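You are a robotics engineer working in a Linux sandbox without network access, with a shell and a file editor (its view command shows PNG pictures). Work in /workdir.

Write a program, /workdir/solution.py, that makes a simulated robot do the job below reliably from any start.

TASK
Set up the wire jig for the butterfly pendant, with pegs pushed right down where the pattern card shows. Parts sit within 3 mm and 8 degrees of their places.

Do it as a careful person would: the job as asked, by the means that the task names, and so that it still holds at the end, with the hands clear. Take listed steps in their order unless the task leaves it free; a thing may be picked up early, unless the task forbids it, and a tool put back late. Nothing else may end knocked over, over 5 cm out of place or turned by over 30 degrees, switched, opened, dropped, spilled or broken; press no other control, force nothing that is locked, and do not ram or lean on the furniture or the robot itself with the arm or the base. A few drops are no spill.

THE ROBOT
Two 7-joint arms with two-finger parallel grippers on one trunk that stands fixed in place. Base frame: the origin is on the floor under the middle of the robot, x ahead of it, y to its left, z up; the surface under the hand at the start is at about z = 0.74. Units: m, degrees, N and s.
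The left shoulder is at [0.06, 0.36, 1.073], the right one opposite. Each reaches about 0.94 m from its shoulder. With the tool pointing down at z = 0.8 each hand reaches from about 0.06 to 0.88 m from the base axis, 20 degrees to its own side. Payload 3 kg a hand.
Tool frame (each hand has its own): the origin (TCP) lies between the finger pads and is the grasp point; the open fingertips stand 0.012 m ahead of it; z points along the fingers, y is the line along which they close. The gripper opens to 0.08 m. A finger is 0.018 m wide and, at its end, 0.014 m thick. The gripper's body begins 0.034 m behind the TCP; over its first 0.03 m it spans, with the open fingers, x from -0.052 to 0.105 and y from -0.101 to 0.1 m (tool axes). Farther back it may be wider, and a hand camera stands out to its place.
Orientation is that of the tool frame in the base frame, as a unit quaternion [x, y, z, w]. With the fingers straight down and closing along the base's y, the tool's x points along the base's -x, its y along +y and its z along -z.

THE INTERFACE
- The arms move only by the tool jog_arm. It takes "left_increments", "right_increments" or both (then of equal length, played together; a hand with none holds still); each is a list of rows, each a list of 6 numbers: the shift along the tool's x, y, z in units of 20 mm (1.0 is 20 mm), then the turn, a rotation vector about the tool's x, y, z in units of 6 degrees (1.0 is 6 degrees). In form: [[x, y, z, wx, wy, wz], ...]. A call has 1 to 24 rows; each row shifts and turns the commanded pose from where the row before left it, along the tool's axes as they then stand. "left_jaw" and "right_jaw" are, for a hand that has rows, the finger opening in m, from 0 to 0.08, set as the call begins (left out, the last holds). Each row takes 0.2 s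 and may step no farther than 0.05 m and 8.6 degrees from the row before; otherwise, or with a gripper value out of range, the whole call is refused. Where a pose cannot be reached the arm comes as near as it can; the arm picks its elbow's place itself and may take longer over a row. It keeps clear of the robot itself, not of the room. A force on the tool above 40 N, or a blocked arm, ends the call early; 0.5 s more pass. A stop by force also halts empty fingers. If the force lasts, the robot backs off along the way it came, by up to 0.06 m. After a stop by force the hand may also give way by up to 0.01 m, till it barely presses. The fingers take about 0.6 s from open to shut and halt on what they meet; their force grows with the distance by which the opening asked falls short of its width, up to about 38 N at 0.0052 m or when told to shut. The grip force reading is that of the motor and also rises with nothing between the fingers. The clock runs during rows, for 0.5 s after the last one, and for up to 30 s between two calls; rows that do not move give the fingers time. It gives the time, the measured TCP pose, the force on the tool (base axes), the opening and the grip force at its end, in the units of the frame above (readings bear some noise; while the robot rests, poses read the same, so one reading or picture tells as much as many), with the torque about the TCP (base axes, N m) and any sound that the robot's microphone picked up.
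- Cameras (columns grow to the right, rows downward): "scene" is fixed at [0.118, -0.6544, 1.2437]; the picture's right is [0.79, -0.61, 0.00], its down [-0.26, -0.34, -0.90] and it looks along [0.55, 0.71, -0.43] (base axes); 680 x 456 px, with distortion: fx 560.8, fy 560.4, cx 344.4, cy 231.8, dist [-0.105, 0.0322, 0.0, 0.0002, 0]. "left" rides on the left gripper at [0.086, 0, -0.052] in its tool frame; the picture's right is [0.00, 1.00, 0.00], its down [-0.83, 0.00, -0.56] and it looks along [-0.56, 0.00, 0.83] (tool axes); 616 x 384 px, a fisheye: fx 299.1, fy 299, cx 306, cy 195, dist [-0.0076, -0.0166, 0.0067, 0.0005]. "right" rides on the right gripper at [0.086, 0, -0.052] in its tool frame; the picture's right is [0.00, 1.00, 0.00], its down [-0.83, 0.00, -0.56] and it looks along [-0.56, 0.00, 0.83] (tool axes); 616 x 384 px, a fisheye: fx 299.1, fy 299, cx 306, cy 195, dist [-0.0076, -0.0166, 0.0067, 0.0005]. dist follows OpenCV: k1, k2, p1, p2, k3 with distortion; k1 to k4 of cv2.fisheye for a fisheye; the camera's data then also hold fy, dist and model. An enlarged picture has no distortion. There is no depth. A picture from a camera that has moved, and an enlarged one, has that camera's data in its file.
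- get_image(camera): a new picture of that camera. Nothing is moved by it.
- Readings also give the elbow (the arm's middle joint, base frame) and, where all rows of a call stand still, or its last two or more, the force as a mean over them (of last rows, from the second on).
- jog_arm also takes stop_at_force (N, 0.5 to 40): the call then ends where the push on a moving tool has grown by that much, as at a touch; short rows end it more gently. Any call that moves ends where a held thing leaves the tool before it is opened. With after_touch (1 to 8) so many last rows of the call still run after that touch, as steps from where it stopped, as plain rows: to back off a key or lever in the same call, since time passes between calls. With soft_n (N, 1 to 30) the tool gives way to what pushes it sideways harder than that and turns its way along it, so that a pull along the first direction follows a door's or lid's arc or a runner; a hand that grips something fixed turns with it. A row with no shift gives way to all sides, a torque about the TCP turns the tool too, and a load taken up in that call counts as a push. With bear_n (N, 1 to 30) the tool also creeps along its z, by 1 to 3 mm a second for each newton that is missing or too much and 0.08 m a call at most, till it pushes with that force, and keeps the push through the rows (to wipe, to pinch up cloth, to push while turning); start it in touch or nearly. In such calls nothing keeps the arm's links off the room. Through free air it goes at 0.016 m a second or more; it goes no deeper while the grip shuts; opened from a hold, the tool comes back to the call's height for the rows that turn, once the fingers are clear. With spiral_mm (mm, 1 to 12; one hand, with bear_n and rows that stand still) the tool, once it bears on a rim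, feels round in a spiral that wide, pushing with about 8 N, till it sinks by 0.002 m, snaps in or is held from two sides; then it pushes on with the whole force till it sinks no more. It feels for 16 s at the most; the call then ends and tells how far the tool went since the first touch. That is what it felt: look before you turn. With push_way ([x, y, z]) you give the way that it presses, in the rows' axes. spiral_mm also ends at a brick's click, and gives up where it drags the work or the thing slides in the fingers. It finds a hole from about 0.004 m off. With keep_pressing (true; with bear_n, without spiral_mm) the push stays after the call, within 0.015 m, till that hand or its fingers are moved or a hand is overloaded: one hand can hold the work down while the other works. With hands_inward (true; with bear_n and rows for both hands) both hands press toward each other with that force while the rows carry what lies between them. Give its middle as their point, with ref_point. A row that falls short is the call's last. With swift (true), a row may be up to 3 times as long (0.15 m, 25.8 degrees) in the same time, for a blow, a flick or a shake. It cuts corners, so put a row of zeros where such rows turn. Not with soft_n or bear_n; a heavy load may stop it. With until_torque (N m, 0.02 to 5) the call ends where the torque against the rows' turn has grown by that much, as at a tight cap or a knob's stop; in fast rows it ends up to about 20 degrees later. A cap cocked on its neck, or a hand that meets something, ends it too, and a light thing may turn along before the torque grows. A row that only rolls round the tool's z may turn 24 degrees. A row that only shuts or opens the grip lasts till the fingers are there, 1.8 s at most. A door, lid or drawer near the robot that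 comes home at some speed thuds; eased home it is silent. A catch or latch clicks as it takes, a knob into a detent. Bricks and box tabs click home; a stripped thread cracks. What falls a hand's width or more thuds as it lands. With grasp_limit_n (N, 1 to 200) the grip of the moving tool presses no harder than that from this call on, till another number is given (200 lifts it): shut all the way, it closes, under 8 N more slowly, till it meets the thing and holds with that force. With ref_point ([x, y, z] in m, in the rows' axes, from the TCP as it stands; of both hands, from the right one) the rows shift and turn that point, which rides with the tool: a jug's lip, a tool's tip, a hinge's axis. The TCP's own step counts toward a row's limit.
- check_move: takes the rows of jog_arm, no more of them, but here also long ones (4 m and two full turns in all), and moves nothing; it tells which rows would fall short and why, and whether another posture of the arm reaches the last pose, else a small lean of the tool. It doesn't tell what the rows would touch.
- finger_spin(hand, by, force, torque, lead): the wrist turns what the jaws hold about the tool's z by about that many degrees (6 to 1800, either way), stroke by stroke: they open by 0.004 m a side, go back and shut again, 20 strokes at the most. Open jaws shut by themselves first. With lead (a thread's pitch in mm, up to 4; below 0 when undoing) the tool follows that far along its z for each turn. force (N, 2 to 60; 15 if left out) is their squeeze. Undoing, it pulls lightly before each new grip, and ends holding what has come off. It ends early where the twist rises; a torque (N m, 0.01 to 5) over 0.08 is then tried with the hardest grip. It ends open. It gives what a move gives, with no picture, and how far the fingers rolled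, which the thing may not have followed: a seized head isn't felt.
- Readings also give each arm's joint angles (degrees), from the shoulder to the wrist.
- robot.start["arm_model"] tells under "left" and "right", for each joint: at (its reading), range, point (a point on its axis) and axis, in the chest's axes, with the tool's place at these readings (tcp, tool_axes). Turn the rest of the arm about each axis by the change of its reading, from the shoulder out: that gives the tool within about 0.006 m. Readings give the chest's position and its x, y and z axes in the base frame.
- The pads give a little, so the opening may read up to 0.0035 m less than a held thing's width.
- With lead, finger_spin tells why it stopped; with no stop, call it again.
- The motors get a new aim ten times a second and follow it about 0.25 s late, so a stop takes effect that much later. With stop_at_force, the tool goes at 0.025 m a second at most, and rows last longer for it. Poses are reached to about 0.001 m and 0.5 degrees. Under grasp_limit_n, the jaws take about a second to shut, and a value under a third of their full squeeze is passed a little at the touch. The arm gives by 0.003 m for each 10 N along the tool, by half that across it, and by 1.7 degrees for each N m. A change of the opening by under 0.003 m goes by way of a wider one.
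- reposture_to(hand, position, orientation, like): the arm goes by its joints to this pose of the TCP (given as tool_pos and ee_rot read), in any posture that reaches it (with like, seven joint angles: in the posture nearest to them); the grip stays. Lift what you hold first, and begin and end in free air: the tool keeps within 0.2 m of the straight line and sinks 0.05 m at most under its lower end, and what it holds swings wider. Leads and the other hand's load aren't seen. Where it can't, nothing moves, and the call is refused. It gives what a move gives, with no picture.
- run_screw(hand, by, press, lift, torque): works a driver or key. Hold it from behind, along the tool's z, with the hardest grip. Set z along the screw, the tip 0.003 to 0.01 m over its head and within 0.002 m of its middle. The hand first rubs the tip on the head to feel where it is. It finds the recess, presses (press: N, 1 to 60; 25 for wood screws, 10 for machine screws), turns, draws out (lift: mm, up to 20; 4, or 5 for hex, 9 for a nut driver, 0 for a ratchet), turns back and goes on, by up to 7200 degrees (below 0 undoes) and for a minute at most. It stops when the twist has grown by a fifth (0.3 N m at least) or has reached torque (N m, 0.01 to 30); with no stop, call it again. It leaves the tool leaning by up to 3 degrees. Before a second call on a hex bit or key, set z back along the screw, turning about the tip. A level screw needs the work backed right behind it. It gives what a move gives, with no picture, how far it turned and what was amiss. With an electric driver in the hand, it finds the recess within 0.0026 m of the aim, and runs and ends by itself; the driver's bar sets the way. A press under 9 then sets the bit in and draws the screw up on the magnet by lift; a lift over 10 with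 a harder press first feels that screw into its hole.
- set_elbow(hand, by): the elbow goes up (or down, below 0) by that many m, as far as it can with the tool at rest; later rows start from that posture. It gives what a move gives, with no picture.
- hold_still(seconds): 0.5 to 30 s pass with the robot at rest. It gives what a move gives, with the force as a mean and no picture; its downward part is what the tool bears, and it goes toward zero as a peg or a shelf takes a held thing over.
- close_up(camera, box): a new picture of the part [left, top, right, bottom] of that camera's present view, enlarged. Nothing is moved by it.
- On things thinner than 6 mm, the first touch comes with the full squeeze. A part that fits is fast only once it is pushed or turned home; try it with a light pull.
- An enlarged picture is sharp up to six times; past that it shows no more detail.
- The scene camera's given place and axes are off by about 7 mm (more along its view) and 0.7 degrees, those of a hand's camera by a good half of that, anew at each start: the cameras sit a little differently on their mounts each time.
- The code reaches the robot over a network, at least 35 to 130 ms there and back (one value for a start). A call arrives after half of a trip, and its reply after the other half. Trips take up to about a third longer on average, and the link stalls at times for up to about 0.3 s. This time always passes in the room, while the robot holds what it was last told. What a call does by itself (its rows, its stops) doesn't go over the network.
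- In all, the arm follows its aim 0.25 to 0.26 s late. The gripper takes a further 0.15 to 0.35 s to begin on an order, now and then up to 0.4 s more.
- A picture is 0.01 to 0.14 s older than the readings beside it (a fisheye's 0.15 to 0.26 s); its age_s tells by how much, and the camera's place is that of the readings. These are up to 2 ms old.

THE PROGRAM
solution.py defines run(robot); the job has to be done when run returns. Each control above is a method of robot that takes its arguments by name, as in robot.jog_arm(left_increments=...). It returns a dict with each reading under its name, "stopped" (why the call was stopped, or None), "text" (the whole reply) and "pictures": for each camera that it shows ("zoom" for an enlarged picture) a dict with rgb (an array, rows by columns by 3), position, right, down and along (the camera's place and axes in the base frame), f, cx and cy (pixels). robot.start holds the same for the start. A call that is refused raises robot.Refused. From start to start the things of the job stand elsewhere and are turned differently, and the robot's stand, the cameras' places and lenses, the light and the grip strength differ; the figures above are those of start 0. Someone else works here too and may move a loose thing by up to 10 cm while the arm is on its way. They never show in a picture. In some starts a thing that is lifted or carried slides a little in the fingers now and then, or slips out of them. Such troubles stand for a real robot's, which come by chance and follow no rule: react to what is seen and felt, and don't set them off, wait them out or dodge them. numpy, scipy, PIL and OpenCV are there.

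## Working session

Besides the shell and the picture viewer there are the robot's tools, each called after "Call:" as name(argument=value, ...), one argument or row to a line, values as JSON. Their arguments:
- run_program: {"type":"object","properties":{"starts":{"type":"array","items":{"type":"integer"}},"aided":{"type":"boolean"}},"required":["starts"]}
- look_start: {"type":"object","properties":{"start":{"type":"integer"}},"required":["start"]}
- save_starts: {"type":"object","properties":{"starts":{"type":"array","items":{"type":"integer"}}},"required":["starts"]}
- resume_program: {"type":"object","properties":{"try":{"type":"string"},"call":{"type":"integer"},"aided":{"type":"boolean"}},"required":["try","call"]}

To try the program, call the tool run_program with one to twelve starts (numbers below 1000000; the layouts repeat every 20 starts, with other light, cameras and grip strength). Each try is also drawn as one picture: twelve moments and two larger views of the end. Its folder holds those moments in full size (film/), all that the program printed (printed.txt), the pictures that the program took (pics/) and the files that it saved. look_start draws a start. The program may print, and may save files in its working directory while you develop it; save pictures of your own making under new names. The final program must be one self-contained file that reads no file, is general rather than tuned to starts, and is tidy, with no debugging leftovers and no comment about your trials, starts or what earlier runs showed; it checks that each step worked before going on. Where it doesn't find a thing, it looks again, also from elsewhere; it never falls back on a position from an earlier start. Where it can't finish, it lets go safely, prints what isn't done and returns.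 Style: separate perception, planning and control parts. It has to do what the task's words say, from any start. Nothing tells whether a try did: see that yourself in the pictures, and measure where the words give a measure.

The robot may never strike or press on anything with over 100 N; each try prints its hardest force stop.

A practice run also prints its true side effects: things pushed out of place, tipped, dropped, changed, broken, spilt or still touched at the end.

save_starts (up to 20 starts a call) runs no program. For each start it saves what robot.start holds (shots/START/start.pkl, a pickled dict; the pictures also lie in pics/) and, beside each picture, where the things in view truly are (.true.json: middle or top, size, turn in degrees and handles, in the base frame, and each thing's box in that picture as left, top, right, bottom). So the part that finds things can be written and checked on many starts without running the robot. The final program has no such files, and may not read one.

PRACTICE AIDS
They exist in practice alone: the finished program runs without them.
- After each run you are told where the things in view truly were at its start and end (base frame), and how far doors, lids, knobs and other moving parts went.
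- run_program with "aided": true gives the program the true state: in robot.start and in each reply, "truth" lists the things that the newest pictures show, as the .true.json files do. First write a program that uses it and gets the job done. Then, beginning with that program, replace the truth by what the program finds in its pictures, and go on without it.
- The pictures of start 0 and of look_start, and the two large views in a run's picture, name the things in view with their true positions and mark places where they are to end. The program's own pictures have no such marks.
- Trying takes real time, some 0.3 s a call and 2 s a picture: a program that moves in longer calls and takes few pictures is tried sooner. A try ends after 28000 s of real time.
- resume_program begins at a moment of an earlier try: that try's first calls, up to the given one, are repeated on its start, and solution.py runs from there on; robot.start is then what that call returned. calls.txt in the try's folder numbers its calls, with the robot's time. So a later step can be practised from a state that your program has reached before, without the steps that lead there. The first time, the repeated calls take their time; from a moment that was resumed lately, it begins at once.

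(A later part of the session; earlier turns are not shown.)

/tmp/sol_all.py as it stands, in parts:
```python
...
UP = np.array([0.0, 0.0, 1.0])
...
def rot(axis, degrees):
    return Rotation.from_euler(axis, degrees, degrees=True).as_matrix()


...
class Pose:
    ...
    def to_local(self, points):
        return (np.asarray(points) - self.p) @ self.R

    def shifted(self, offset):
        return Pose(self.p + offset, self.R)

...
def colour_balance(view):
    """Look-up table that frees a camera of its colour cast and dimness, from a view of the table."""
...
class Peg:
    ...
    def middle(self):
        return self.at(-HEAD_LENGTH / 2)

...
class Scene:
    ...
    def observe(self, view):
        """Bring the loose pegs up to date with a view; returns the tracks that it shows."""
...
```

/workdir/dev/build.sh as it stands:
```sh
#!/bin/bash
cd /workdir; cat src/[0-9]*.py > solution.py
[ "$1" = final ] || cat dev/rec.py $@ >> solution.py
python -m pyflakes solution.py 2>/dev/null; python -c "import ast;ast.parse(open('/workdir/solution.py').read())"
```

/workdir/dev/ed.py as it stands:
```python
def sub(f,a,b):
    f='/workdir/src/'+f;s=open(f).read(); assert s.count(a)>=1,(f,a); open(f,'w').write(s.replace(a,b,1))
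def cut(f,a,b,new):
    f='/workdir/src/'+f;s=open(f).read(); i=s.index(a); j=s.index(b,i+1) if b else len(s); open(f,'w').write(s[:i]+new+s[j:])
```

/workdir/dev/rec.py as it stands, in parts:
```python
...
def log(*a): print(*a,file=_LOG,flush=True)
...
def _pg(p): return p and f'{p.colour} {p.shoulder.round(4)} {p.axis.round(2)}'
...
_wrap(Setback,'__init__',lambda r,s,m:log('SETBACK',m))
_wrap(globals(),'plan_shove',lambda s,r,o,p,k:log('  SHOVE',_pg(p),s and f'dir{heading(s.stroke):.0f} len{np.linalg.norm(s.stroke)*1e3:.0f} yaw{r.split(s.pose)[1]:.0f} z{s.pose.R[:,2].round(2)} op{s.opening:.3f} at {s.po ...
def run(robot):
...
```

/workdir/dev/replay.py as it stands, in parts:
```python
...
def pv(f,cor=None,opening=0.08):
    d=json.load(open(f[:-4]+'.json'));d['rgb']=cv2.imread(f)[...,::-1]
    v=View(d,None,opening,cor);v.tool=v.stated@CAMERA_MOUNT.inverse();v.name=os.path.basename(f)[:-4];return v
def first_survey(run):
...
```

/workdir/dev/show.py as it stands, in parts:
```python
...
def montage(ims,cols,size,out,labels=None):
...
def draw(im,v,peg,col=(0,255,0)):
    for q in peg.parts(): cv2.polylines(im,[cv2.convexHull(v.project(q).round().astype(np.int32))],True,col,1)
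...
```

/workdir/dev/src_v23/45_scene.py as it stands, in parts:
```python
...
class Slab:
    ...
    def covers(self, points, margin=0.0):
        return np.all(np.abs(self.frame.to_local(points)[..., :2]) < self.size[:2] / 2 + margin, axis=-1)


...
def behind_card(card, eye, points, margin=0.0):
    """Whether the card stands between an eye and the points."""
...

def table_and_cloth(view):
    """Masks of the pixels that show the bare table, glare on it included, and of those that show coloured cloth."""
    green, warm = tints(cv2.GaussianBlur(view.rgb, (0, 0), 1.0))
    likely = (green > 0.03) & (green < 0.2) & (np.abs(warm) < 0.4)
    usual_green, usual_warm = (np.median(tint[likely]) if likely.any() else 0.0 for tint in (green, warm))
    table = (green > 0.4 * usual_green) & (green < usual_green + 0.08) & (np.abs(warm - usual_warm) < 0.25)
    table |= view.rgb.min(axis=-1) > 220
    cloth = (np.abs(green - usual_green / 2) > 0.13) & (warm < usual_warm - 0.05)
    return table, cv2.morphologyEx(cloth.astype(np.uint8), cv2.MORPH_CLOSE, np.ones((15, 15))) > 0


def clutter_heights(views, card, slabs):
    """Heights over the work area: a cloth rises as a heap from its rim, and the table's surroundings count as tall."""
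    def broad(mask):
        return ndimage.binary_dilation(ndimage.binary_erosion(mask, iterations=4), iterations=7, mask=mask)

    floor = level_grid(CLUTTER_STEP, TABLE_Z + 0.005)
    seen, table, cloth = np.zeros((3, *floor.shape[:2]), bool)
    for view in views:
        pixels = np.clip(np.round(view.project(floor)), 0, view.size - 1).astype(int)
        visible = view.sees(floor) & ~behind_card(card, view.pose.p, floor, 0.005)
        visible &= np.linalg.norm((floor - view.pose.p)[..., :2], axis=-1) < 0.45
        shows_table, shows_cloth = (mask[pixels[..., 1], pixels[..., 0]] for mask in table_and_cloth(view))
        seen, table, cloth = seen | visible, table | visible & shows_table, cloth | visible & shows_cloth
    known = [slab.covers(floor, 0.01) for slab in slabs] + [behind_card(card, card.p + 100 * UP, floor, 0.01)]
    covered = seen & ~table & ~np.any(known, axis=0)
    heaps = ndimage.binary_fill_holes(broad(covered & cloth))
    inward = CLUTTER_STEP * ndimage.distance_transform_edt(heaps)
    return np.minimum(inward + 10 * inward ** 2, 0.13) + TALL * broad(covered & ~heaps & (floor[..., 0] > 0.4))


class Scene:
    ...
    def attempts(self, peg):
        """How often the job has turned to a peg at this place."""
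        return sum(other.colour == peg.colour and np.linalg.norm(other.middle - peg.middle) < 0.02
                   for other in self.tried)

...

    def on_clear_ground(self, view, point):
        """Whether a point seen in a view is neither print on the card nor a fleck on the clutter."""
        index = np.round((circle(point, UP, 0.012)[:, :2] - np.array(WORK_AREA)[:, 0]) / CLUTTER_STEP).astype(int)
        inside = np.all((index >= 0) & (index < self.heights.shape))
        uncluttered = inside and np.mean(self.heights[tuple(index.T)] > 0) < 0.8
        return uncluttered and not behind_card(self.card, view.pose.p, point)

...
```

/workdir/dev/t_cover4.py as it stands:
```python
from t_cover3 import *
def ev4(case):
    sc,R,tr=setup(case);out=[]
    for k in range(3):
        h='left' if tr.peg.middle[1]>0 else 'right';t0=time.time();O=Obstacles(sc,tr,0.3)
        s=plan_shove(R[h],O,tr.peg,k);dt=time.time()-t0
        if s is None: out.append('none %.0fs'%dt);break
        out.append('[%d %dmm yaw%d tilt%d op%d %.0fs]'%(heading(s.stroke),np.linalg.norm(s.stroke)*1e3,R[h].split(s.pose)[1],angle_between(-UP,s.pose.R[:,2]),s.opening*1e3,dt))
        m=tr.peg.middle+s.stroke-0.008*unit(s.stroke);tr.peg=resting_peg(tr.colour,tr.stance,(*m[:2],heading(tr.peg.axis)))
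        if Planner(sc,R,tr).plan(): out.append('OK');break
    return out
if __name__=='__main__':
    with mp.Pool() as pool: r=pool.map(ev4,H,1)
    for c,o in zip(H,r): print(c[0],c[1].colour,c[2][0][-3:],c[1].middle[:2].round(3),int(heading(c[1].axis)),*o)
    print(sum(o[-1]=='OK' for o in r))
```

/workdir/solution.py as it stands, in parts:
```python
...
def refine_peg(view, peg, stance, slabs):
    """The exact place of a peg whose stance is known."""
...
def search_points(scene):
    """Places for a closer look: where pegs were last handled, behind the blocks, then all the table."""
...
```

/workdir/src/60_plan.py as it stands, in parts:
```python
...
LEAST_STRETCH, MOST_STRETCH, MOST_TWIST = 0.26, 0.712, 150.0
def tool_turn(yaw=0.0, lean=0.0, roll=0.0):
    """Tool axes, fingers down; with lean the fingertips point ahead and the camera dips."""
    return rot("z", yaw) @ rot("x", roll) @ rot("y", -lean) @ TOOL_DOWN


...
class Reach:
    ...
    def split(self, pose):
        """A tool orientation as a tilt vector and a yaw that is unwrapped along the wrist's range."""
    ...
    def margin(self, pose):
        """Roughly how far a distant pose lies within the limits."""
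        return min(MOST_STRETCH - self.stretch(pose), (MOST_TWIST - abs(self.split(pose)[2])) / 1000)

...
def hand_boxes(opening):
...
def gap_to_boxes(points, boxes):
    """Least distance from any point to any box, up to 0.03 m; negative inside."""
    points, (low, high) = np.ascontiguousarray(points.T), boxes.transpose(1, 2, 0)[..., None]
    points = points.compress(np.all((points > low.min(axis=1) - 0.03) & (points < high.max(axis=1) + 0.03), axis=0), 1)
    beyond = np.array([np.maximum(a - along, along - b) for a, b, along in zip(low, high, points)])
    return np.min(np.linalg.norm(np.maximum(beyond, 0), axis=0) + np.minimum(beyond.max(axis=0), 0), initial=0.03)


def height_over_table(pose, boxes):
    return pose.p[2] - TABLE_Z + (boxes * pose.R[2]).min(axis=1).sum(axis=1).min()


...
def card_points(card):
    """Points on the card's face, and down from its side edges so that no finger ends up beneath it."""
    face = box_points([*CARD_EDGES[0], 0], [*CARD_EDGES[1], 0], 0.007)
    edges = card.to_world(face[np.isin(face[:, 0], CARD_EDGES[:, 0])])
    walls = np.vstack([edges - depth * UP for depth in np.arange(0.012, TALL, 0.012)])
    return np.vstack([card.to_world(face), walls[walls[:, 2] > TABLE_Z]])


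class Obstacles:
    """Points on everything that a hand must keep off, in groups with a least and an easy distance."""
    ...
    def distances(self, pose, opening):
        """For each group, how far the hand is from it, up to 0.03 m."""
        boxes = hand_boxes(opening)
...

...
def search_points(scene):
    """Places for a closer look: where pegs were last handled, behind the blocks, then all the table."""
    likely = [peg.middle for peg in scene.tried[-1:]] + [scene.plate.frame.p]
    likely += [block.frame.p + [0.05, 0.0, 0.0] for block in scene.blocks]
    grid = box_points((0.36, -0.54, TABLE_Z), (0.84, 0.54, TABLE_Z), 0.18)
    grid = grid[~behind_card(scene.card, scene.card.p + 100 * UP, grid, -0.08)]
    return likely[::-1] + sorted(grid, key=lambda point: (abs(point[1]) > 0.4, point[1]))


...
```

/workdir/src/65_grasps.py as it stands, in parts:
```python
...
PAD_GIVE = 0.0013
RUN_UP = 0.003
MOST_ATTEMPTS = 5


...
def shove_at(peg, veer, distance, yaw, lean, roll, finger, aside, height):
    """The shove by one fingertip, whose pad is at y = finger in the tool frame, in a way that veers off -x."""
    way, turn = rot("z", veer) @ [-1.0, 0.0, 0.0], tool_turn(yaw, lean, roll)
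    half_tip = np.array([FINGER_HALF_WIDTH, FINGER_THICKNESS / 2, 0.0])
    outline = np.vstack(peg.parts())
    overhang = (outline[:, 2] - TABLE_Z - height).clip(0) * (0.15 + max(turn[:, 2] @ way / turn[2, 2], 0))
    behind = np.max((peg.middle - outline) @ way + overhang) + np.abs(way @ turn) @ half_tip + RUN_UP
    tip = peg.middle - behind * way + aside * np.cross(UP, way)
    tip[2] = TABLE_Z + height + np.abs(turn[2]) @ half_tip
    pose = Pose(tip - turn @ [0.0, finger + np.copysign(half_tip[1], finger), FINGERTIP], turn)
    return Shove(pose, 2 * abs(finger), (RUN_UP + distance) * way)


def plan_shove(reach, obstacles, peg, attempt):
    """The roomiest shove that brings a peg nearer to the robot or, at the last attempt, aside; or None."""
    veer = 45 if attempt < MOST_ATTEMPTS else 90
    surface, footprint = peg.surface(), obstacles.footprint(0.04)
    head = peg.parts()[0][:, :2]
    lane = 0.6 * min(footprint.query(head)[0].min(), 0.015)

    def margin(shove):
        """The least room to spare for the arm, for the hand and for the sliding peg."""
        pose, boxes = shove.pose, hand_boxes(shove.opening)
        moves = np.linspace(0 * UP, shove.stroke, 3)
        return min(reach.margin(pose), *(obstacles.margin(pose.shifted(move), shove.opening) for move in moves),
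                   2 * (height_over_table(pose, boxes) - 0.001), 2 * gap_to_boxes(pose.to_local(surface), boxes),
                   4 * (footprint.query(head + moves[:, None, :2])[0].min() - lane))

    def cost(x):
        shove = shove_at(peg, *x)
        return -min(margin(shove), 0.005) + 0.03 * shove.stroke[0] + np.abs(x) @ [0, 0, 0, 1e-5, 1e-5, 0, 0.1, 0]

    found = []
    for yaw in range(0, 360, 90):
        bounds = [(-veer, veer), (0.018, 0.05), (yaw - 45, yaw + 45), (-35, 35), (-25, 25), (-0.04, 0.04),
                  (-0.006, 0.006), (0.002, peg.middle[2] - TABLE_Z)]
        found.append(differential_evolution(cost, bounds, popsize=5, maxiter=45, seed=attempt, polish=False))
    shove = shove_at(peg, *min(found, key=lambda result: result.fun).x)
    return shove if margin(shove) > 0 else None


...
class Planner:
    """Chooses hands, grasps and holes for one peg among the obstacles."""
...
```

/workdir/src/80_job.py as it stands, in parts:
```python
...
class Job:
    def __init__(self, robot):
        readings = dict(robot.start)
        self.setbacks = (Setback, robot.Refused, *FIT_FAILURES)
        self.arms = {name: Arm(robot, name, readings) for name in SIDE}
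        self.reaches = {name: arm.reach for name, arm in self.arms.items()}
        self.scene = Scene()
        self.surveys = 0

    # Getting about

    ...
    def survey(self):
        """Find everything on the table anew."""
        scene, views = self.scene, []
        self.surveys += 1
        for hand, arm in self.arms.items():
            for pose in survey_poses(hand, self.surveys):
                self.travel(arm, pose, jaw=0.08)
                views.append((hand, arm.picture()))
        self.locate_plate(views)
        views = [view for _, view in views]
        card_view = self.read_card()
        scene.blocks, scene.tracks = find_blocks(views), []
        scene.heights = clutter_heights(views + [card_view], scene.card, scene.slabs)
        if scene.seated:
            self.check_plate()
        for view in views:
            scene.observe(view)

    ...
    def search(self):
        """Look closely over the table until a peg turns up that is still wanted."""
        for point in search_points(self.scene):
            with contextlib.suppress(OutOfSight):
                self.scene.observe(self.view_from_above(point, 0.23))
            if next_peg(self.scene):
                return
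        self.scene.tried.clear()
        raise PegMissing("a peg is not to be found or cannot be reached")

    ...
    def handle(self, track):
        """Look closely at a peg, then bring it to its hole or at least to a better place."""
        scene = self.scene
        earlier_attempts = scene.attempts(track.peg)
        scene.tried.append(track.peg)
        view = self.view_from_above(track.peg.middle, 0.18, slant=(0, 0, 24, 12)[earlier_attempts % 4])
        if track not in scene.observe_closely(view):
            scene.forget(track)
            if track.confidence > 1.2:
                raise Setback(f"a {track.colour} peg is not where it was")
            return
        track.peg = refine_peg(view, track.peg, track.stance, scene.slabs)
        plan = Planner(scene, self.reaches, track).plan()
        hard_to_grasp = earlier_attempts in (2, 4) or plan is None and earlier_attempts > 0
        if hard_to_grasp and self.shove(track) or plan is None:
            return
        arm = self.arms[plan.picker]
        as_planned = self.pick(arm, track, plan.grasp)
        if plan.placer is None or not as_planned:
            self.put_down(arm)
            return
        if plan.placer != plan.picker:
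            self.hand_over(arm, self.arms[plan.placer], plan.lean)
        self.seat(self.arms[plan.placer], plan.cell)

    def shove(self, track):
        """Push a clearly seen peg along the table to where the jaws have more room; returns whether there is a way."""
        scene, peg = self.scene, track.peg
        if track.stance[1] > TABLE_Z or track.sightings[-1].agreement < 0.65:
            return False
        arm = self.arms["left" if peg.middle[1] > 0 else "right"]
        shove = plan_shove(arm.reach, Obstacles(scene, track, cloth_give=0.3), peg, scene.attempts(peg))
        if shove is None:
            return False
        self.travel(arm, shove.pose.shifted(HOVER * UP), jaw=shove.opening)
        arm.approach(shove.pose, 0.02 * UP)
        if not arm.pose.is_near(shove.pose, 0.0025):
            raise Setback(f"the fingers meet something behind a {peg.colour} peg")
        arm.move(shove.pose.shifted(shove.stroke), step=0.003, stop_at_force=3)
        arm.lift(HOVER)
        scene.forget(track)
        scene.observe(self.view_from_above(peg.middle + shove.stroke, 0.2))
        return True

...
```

View /workdir/dev/v1.png

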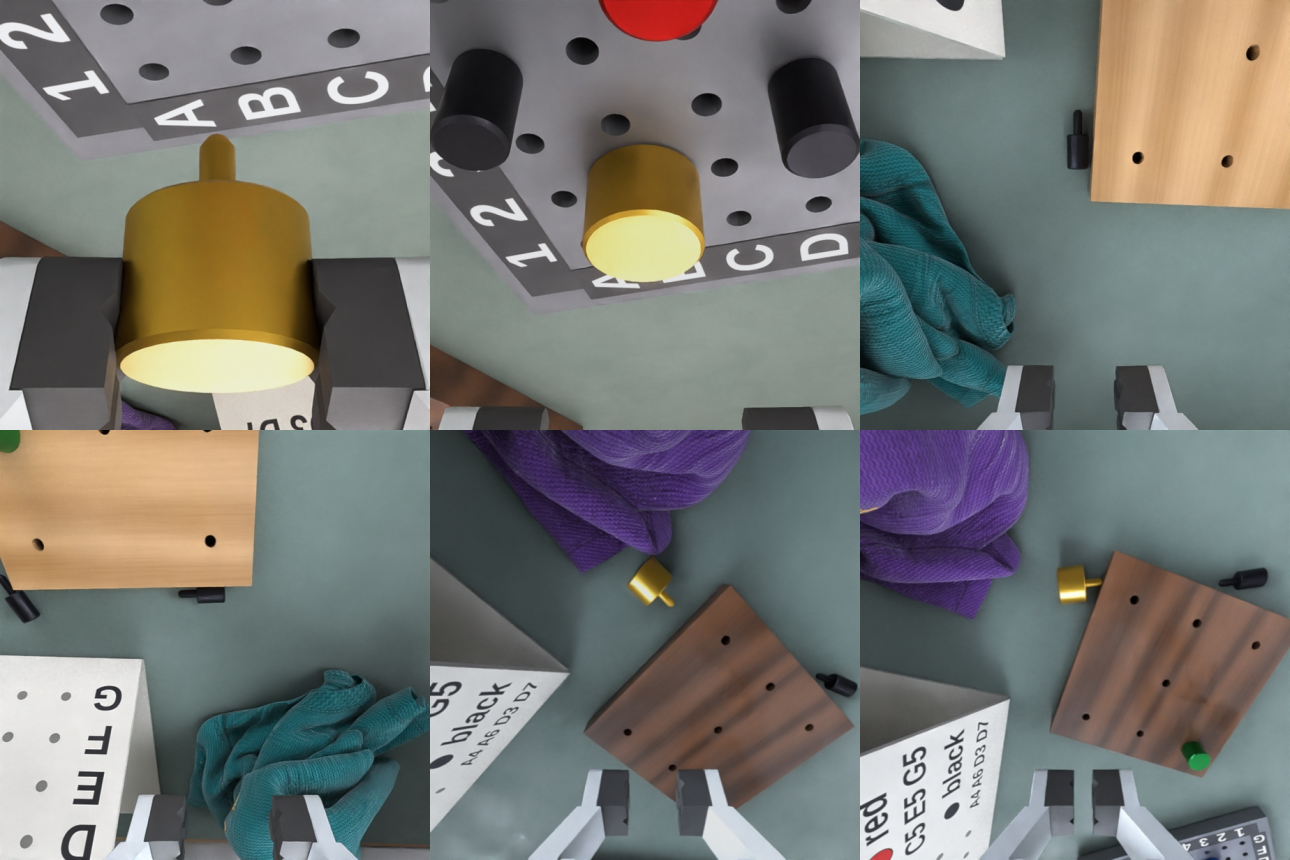

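```bash
cd /workdir/dev; python - <<'E'
from ed import *
cut('65_grasps.py','def plan_shove(','    found = []','''def plan_shove(reach, scene, track):
    """The roomiest shove that brings a peg nearer to the robot or, at the last attempt, aside; or None."""
    peg, attempt = track.peg, scene.attempts(track.peg)
    veer = 45 if attempt < MOST_ATTEMPTS else 90
    obstacles = Obstacles(scene, track, cloth_give=0.3)
    surface, footprint = peg.surface(), obstacles.footprint(0.04)

    def room(moves):
        """The least room round the peg as it is slid by these moves; negative where it runs into something."""
        points = (surface[::3] + np.reshape(moves, (-1, 1, 3))).reshape(-1, 3)
        return np.min(footprint.query(points[:, :2])[0] * np.where(scene.occupied(points), -1, 1))

    lane = min(room(0 * UP) - 0.001, 0.008)

    def margin(shove):
        """The least room to spare for the arm, for the hand and for the sliding peg."""
        pose, boxes = shove.pose, hand_boxes(shove.opening)
        moves = np.linspace(0 * UP, shove.stroke, 4)
        return min(reach.margin(pose), *(obstacles.margin(pose.shifted(move), shove.opening) for move in moves),
                   2 * (height_over_table(pose, boxes) - 0.001), 2 * gap_to_boxes(pose.to_local(surface), boxes),
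                   4 * (room(moves[1:]) - lane))

    def cost(x):
        shove = shove_at(peg, *x)
        gain = min(margin(shove), 0.005) - 0.03 * shove.stroke[0] + 0.05 * min(room(shove.stroke), 0.02)
        return np.abs(x) @ [0, 0, 0, 1e-5, 1e-5, 0, 0.1, 0] - gain

''')
sub('45_scene.py','''    def on_clear_ground(''','''    def occupied(self, points):
        """Whether the plate, a block or the card stands on the table at these points."""
        return np.any([slab.covers(points) for slab in self.slabs] + [under_card(self.card, points)], axis=0)

    def on_clear_ground(''')
sub('45_scene.py','''def table_and_cloth(''','''def under_card(card, points, margin=0.0):
    return behind_card(card, card.p + 100 * UP, points, margin)


def table_and_cloth(''')
sub('45_scene.py','behind_card(card, card.p + 100 * UP, floor, 0.01)','under_card(card, floor, 0.01)')
sub('60_plan.py','behind_card(scene.card, scene.card.p + 100 * UP, grid, -0.08)','under_card(scene.card, grid, -0.08)')
sub('60_plan.py',"""Points on the card's face, and down from its side edges so that no finger ends up beneath it.""","""Points on the card's face and on the sides of its stand.""")
sub('80_job.py','plan_shove(arm.reach, Obstacles(scene, track, cloth_give=0.3), peg, scene.attempts(peg))','plan_shove(arm.reach, scene, track)')
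s=open('rec.py').read()
s=s.replace("lambda s,r,o,p,k:log('  SHOVE',_pg(p)","lambda s,r,sc,t:log('  SHOVE',_pg(t.peg)").replace("d{(o.distances(s.pose","d{(Obstacles(sc,t).distances(s.pose")
open('rec.py','w').write(s)
s=open('t_cover4.py').read()
s=s.replace("s=plan_shove(R[h],O,tr.peg,k);","sc.tried=[tr.peg]*2;s=plan_shove(R[h],sc,tr)\n        if s is None: sc.tried=[tr.peg]*5;s=plan_shove(R[h],sc,tr)\n        ").replace("        if Planner(sc","        sc.tried=[tr.peg]*3\n        if Planner(sc")
open('t_cover4.py','w').write(s)
E
OMP_NUM_THREADS=1 python t_cover4.py > cover4.txt 2>&1; tail -4 cover4.txt; grep -v OK cover4.txt
```

```text
Still running in the background as job /tmp/bash_jobs.1000/dfed875cf727 (pid 7918).
```

```bash
cat /tmp/bash_jobs.1000/dfed875cf727/stdout /tmp/bash_jobs.1000/dfed875cf727/stderr; cd /workdir; dev/build.sh final; awk 'length>120' solution.py; grep -n -i -E "Recorder|truth|pickle|open\(" solution.py
```

```text
19 gold ing [ 0.879 -0.12 ] -16 [-159 45mm yaw15 tilt37 op79 27s] OK
4 black ing [ 0.843 -0.108] -175 [-177 51mm yaw-2 tilt31 op77 28s] OK
5 black ing [0.847 0.295] -111 none 53s
28
4 black ing [0.868 0.051] -75 [-90 26mm yaw0 tilt21 op60 42s] [-91 21mm yaw-171 tilt32 op78 47s] [-91 21mm yaw-183 tilt33 op57 52s]
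5 black ing [0.856 0.297] 158 none 62s
5 black ing [0.875 0.307] -144 none 59s
6 red pin [ 0.864 -0.157] -180 none 52s
6 red pin [ 0.867 -0.165] -180 none 54s
10 black ing [0.839 0.182] 174 none 57s
10 black ing [0.844 0.203] -25 [-154 24mm yaw-65 tilt26 op36 28s] [-164 32mm yaw-76 tilt26 op79 28s] [-169 21mm yaw71 tilt32 op49 26s]
12 gold pin [ 0.885 -0.172] -180 none 53s
12 gold pin [ 0.881 -0.175] -180 none 54s
12 gold pin [ 0.887 -0.194] -180 [103 21mm yaw52 tilt17 op52 51s] none 52s
16 gold ing [ 0.907 -0.138] -166 none 50s
5 black ing [0.847 0.295] -111 none 53s
28
```

```bash
cd /workdir/dev; python - <<'E'
from ed import *
sub('65_grasps.py','''in a way that veers off -x."""
    way, turn = rot("z", veer) @ [-1.0, 0.0, 0.0], tool_turn(yaw, lean, roll)''','''veering off the base's x axis."""
    way, turn = rot("z", veer)[:, 0] * np.sign(EASY_X - peg.middle[0]), tool_turn(yaw, lean, roll)''')
sub('65_grasps.py','- 0.03 * shove.stroke[0]','+ 0.03 * abs(shove.stroke[0])')
sub('65_grasps.py','brings a peg nearer to the robot or,','brings a peg towards easy reach or,')
sub('65_grasps.py','RUN_UP = 0.003\n','RUN_UP = 0.003\nEASY_X = 0.48\n')
sub('60_plan.py','''        """Roughly how far a distant pose lies within the limits."""
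        return min(MOST_STRETCH - self.stretch(pose), (MOST_TWIST - abs(self.split(pose)[2])) / 1000)''','''        """Roughly how far a pose lies within the limits."""
        stretch, twist = self.stretch(pose), abs(self.split(pose)[2])
        return min(stretch - LEAST_STRETCH, MOST_STRETCH - stretch, (MOST_TWIST - twist) / 1000)''')
E
cat replay.py; sed -n 1,60p ../src/20_camera.py
```

```text
from show import *
import json,os
def pics(run):
    return [f for f in sorted(glob.glob(f'/workdir/runs/{run}/pics/*.png'),key=lambda f:int(os.path.basename(f).split('_')[0])) if not os.path.basename(f).startswith('000')]
def pv(f,cor=None,opening=0.08):
    d=json.load(open(f[:-4]+'.json'));d['rgb']=cv2.imread(f)[...,::-1]
    v=View(d,None,opening,cor);v.tool=v.stated@CAMERA_MOUNT.inverse();v.name=os.path.basename(f)[:-4];return v
def first_survey(run):
    F=pics(run);V=[pv(f) for f in F[:22]]
    bal={h:colour_balance(pv(f'/workdir/runs/{run}/pics/000_{h}.png')) for h in SIDE}
    nz=0
    while 'zoom' in V[8+nz].name: nz+=1
    for k,v in enumerate(V): v.rgb=cv2.LUT(v.rgb,bal['left' if k<4 or 8<=k<8+nz/2 else 'right'])
    views=[('left' if k<4 else 'right',V[k]) for k in range(8)]
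    S=plate_sightings(views);frame=fit_plate(S)[0]
    k=8;hand='left';last=int(V[8].name[:3])
    zs=[]
    while 'zoom' in V[k].name: zs.append(V[k]);k+=1
    for j,v in enumerate(zs):
        h=find_holes(v,frame.p,0.14)
        if h:S.append(('left' if j<len(zs)/2 else 'right',v,*h))
    frame,cor,err=fit_plate(S,['left','right'])
    for h,v in views+[('right',V[k]),('right',V[k+1])]: v.pose=v.stated@cor[h]
    sc=Scene();sc.plate=Slab(frame,PLATE_SIZE);sc.card=find_card(V[k+1]);sc.pattern=read_pattern(V[k+1],sc.card)
    vs=[v for _,v in views];sc.blocks=find_blocks(vs)
    sc.heights=clutter_heights(vs+[V[k]],sc.card,sc.slabs)
    for v in vs: sc.observe(v)
    return sc,vs,V[k],cor,err
if __name__=='__main__':
    sc,vs,cv_,cor,err=first_survey(sys.argv[1])
    print(np.round(err,2),len(sc.blocks),[b.frame.p for b in sc.blocks])
    for t in sc.tracks: print(t.colour,t.peg.middle.round(3),t.stance,round(t.confidence,1))
    h=np.clip(sc.heights*1500+60*(sc.heights>0),0,255)[::-1,::-1]
    montage([v.rgb for v in vs]+[h],3,560,'v1.png')
# ----------------------------------------------------------------------------
# Perception: cameras
# ----------------------------------------------------------------------------

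class View:
    """A hand camera's picture together with the model of that camera."""

    def __init__(self, picture, tool, opening, correction=None):
        self.tool, self.opening = tool, opening
        self.rgb = np.ascontiguousarray(picture["rgb"], dtype=np.uint8)
        self.size = np.array(self.rgb.shape[1::-1])
        self.focal = np.array([picture["f"], picture.get("fy", picture["f"])], float)
        self.centre = np.array([picture["cx"], picture["cy"]], float)
        self.model = picture.get("model")
        self.dist = picture.get("dist")
        axes = np.column_stack([picture["right"], picture["down"], picture["along"]])
        self.stated = Pose(np.array(picture["position"], float), Rotation.from_matrix(axes).as_matrix())
        self.pose = self.stated if correction is None else self.stated @ correction

    def _bend(self, angle):
        """Distance from the optical centre, in focal lengths, of a ray at this angle."""
        k = self.dist
        if self.model == "fisheye":
            a2 = angle ** 2
            return angle * (1 + a2 * (k[0] + a2 * (k[1] + a2 * (k[2] + a2 * k[3]))))
        return np.tan(np.minimum(angle, 1.5))

    def project_local(self, local):
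        across = np.maximum(np.hypot(local[..., 0], local[..., 1]), 1e-12)
        scale = self._bend(np.arctan2(across, local[..., 2])) / across
        return local[..., :2] * scale[..., None] * self.focal + self.centre

    def project(self, points):
        return self.project_local(self.pose.to_local(points))

    def rays(self, pixels):
        flat = (np.asarray(pixels, float) - self.centre) / self.focal
        radius = np.maximum(np.linalg.norm(flat, axis=-1, keepdims=True), 1e-12)
        angles = np.linspace(0.0, 1.4, 1400)
        angle = np.interp(radius, self._bend(angles), angles)
        return np.concatenate([flat / radius * np.sin(angle), np.cos(angle)], axis=-1) @ self.pose.R.T

    def on_level(self, pixels, height):
        """Where the rays of these pixels meet a level plane."""
        rays = self.rays(pixels)
        return self.pose.p + rays * (height - self.pose.p[2]) / np.minimum(rays[..., 2:], -1e-3)

    def contains(self, pixels, margin=0):
        return np.all((pixels >= margin) & (pixels <= self.size - 1 - margin), axis=-1)

    def sees(self, points):
        """Which points lie in the picture without the camera's own hand before them."""
        local = self.pose.to_local(points)
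        seen = self.contains(self.project_local(local), 1) & (unit(local)[..., 2] > 0.53)
        eye, points = self.tool.to_local(self.pose.p), self.tool.to_local(points)
        for x, reach, inner in ((0.011, 0.014, self.opening / 2 - 0.002), (-0.011, 0.014, self.opening / 2 - 0.002),
                                (0.022, -0.028, -1.0)):
            share = (eye[0] - x) / np.maximum(eye[0] - points[..., :1], 1e-6)
            crossing = eye + share * (points - eye)
            across = np.abs(crossing[..., 1])
```

```bash
cd /workdir/dev; cat > t_x.py <<'E'
from replay import *
ims=[];lab=[]
for run,ns in (('023_start2025',(391,460,462,470,478,487,489,526,529,539)),('023_start2004',(490,517,519,522,537,698))):
    sc,vs,_,cor,_=first_survey(run);sc.seated=list(sc.pattern)
    for n in ns:
        v=pv(f'../runs/{run}/pics/{n}_zoom.png');h='left' if v.pose.p[1]>0 else 'right';v.pose=v.stated@cor[h];v.rgb=cv2.LUT(v.rgb,colour_balance(pv(f'../runs/{run}/pics/000_{h}.png')))
        sc.tracks=[];T=[t for t in sc.observe(v) if t.colour!='green'];im=v.rgb.copy()
        for t in T: draw(im,v,t.peg,(255,0,255))
        print(n,[(t.colour,t.peg.middle[:2].round(2).tolist(),t.stance[0],round(float(t.confidence),2)) for t in T]);ims.append(im);lab.append(n)
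montage(ims,4,340,'v1.png',lab)
E
python t_x.py
```

```text
391 [('black', [0.85, 0.3], 'lying', 0.83)]
460 [('black', [0.8, 0.45], 'lying', 0.48), ('black', [0.85, 0.3], 'lying', 0.93)]
462 []
470 []
478 [('black', [0.85, 0.3], 'lying', 0.84)]
487 []
489 [('black', [0.85, 0.29], 'lying', 0.83)]
526 []
529 []
539 []
490 []
517 [('black', [0.3, -0.16], 'lying', 0.48)]
519 [('black', [0.27, -0.11], 'lying', 0.46)]
522 []
537 []
698 []
```

View /workdir/dev/v1.png

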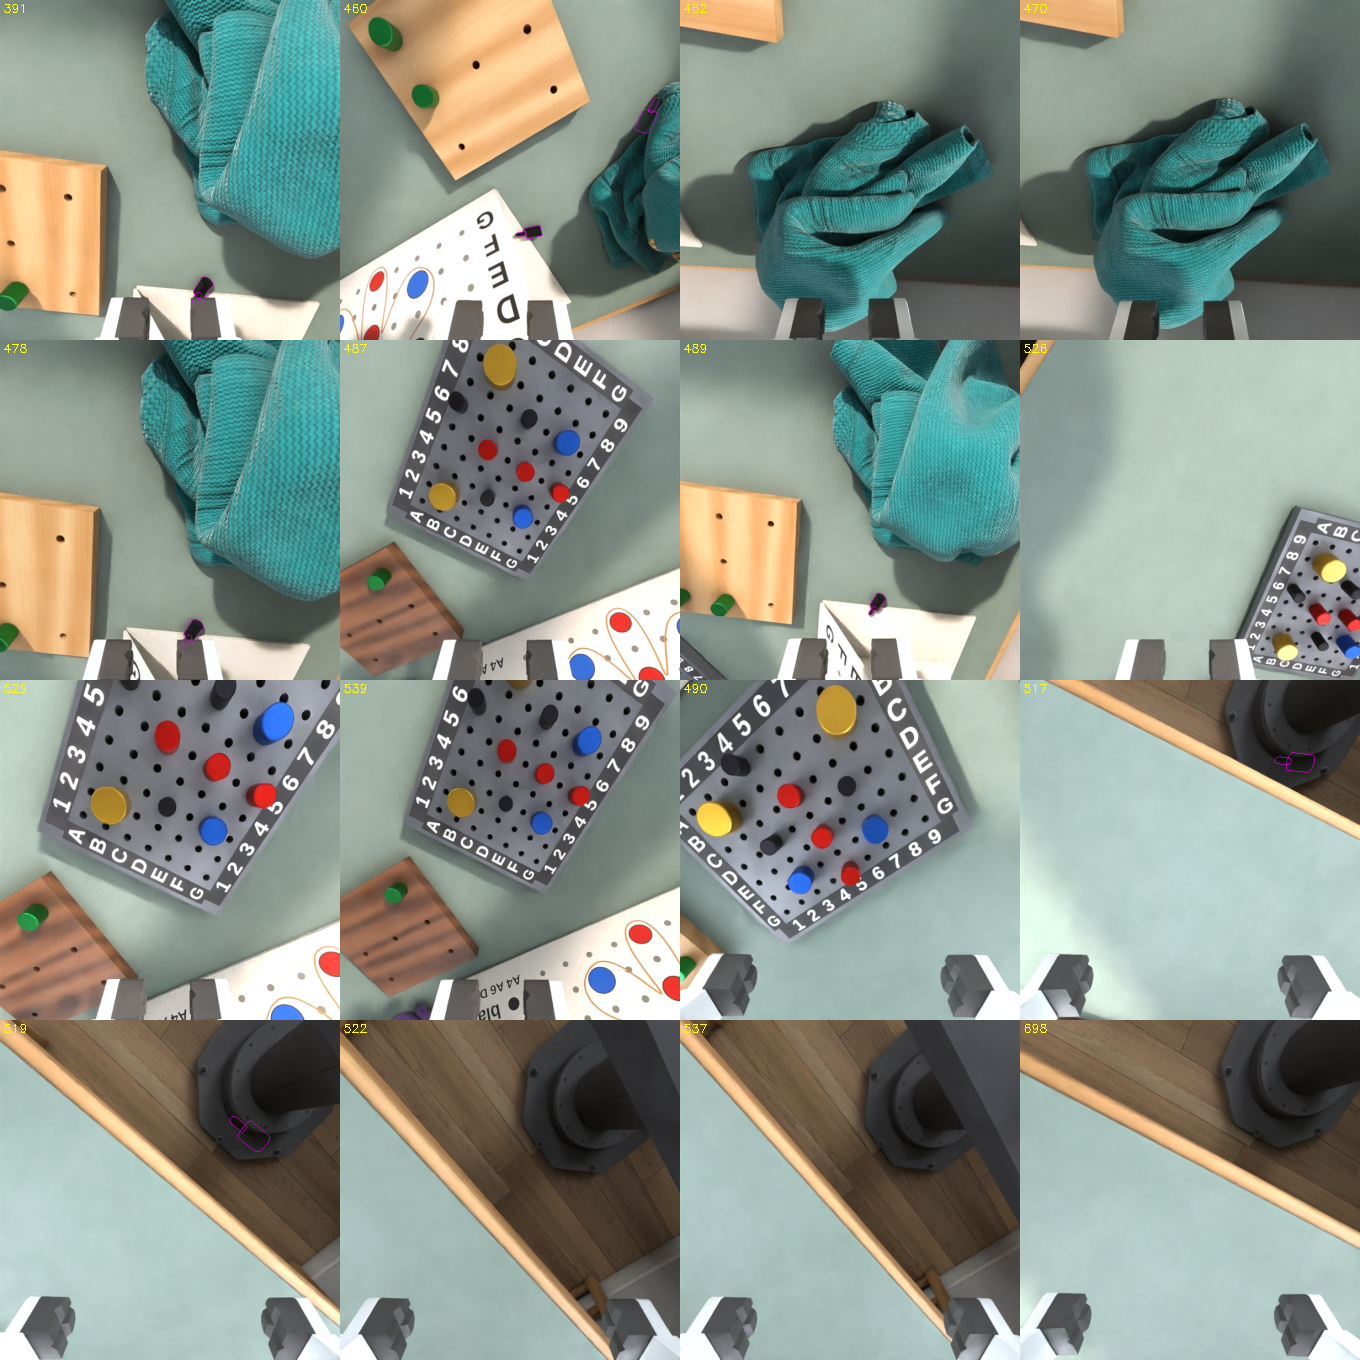

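```bash
cd /workdir/dev; python - <<'E'
from ed import *
sub('80_job.py','''        self.surveys = 0
''','''        self.surveys = 0
        self.searched = []
''')
sub('80_job.py','''        self.surveys += 1
''','''        self.surveys += 1
        self.searched.clear()
''')
sub('80_job.py','''        """Look closely over the table until a peg turns up that is still wanted."""
        for point in search_points(self.scene):
''','''        """Go on looking closely over the table until a peg turns up that is still wanted."""
        for point in search_points(self.scene):
            if any(np.linalg.norm(point - other) < 0.01 for other in self.searched):
                continue
            self.searched.append(point)
''')
sub('80_job.py','''        track.peg = refine_peg(view, track.peg, track.stance, scene.slabs)
''','''        self.searched.clear()
        track.peg = refine_peg(view, track.peg, track.stance, scene.slabs)
''')
sub('80_job.py','''        hard_to_grasp = earlier_attempts in (2, 4) or plan is None and earlier_attempts > 0
        if hard_to_grasp and self.shove(track) or plan is None:
''','''        hard_to_grasp = earlier_attempts in (2, 4) if plan else earlier_attempts > 0
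        if (hard_to_grasp and self.shove(track)) or plan is None:
''')
E
cd ..; dev/build.sh final; awk 'length>120' solution.py; grep -n -i -E "Recorder|truth|pickle|open\(" solution.py; sed -n '/^def shove_at/,/^def insertion_pose/p' solution.py
```

```text
def shove_at(peg, veer, distance, yaw, lean, roll, finger, aside, height):
    """The shove by one fingertip, whose pad is at y = finger in the tool frame, veering off the base's x axis."""
    way, turn = rot("z", veer)[:, 0] * np.sign(EASY_X - peg.middle[0]), tool_turn(yaw, lean, roll)
    half_tip = np.array([FINGER_HALF_WIDTH, FINGER_THICKNESS / 2, 0.0])
    outline = np.vstack(peg.parts())
    overhang = (outline[:, 2] - TABLE_Z - height).clip(0) * (0.15 + max(turn[:, 2] @ way / turn[2, 2], 0))
    behind = np.max((peg.middle - outline) @ way + overhang) + np.abs(way @ turn) @ half_tip + RUN_UP
    tip = peg.middle - behind * way + aside * np.cross(UP, way)
    tip[2] = TABLE_Z + height + np.abs(turn[2]) @ half_tip
    pose = Pose(tip - turn @ [0.0, finger + np.copysign(half_tip[1], finger), FINGERTIP], turn)
    return Shove(pose, 2 * abs(finger), (RUN_UP + distance) * way)


def plan_shove(reach, scene, track):
    """The roomiest shove that brings a peg towards easy reach or, at the last attempt, aside; or None."""
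    peg, attempt = track.peg, scene.attempts(track.peg)
    veer = 45 if attempt < MOST_ATTEMPTS else 90
    obstacles = Obstacles(scene, track, cloth_give=0.3)
    surface, footprint = peg.surface(), obstacles.footprint(0.04)

    def room(moves):
        """The least room round the peg as it is slid by these moves; negative where it runs into something."""
        points = (surface[::3] + np.reshape(moves, (-1, 1, 3))).reshape(-1, 3)
        return np.min(footprint.query(points[:, :2])[0] * np.where(scene.occupied(points), -1, 1))

    lane = min(room(0 * UP) - 0.001, 0.008)

    def margin(shove):
        """The least room to spare for the arm, for the hand and for the sliding peg."""
        pose, boxes = shove.pose, hand_boxes(shove.opening)
        moves = np.linspace(0 * UP, shove.stroke, 4)
        return min(reach.margin(pose), *(obstacles.margin(pose.shifted(move), shove.opening) for move in moves),
                   2 * (height_over_table(pose, boxes) - 0.001), 2 * gap_to_boxes(pose.to_local(surface), boxes),
                   4 * (room(moves[1:]) - lane))

    def cost(x):
        shove = shove_at(peg, *x)
        gain = min(margin(shove), 0.005) + 0.03 * abs(shove.stroke[0]) + 0.05 * min(room(shove.stroke), 0.02)
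        return np.abs(x) @ [0, 0, 0, 1e-5, 1e-5, 0, 0.1, 0] - gain

    found = []
    for yaw in range(0, 360, 90):
        bounds = [(-veer, veer), (0.018, 0.05), (yaw - 45, yaw + 45), (-35, 35), (-25, 25), (-0.04, 0.04),
                  (-0.006, 0.006), (0.002, peg.middle[2] - TABLE_Z)]
        found.append(differential_evolution(cost, bounds, popsize=5, maxiter=45, seed=attempt, polish=False))
    shove = shove_at(peg, *min(found, key=lambda result: result.fun).x)
    return shove if margin(shove) > 0 else None


def insertion_pose(held, hole, yaw):
```

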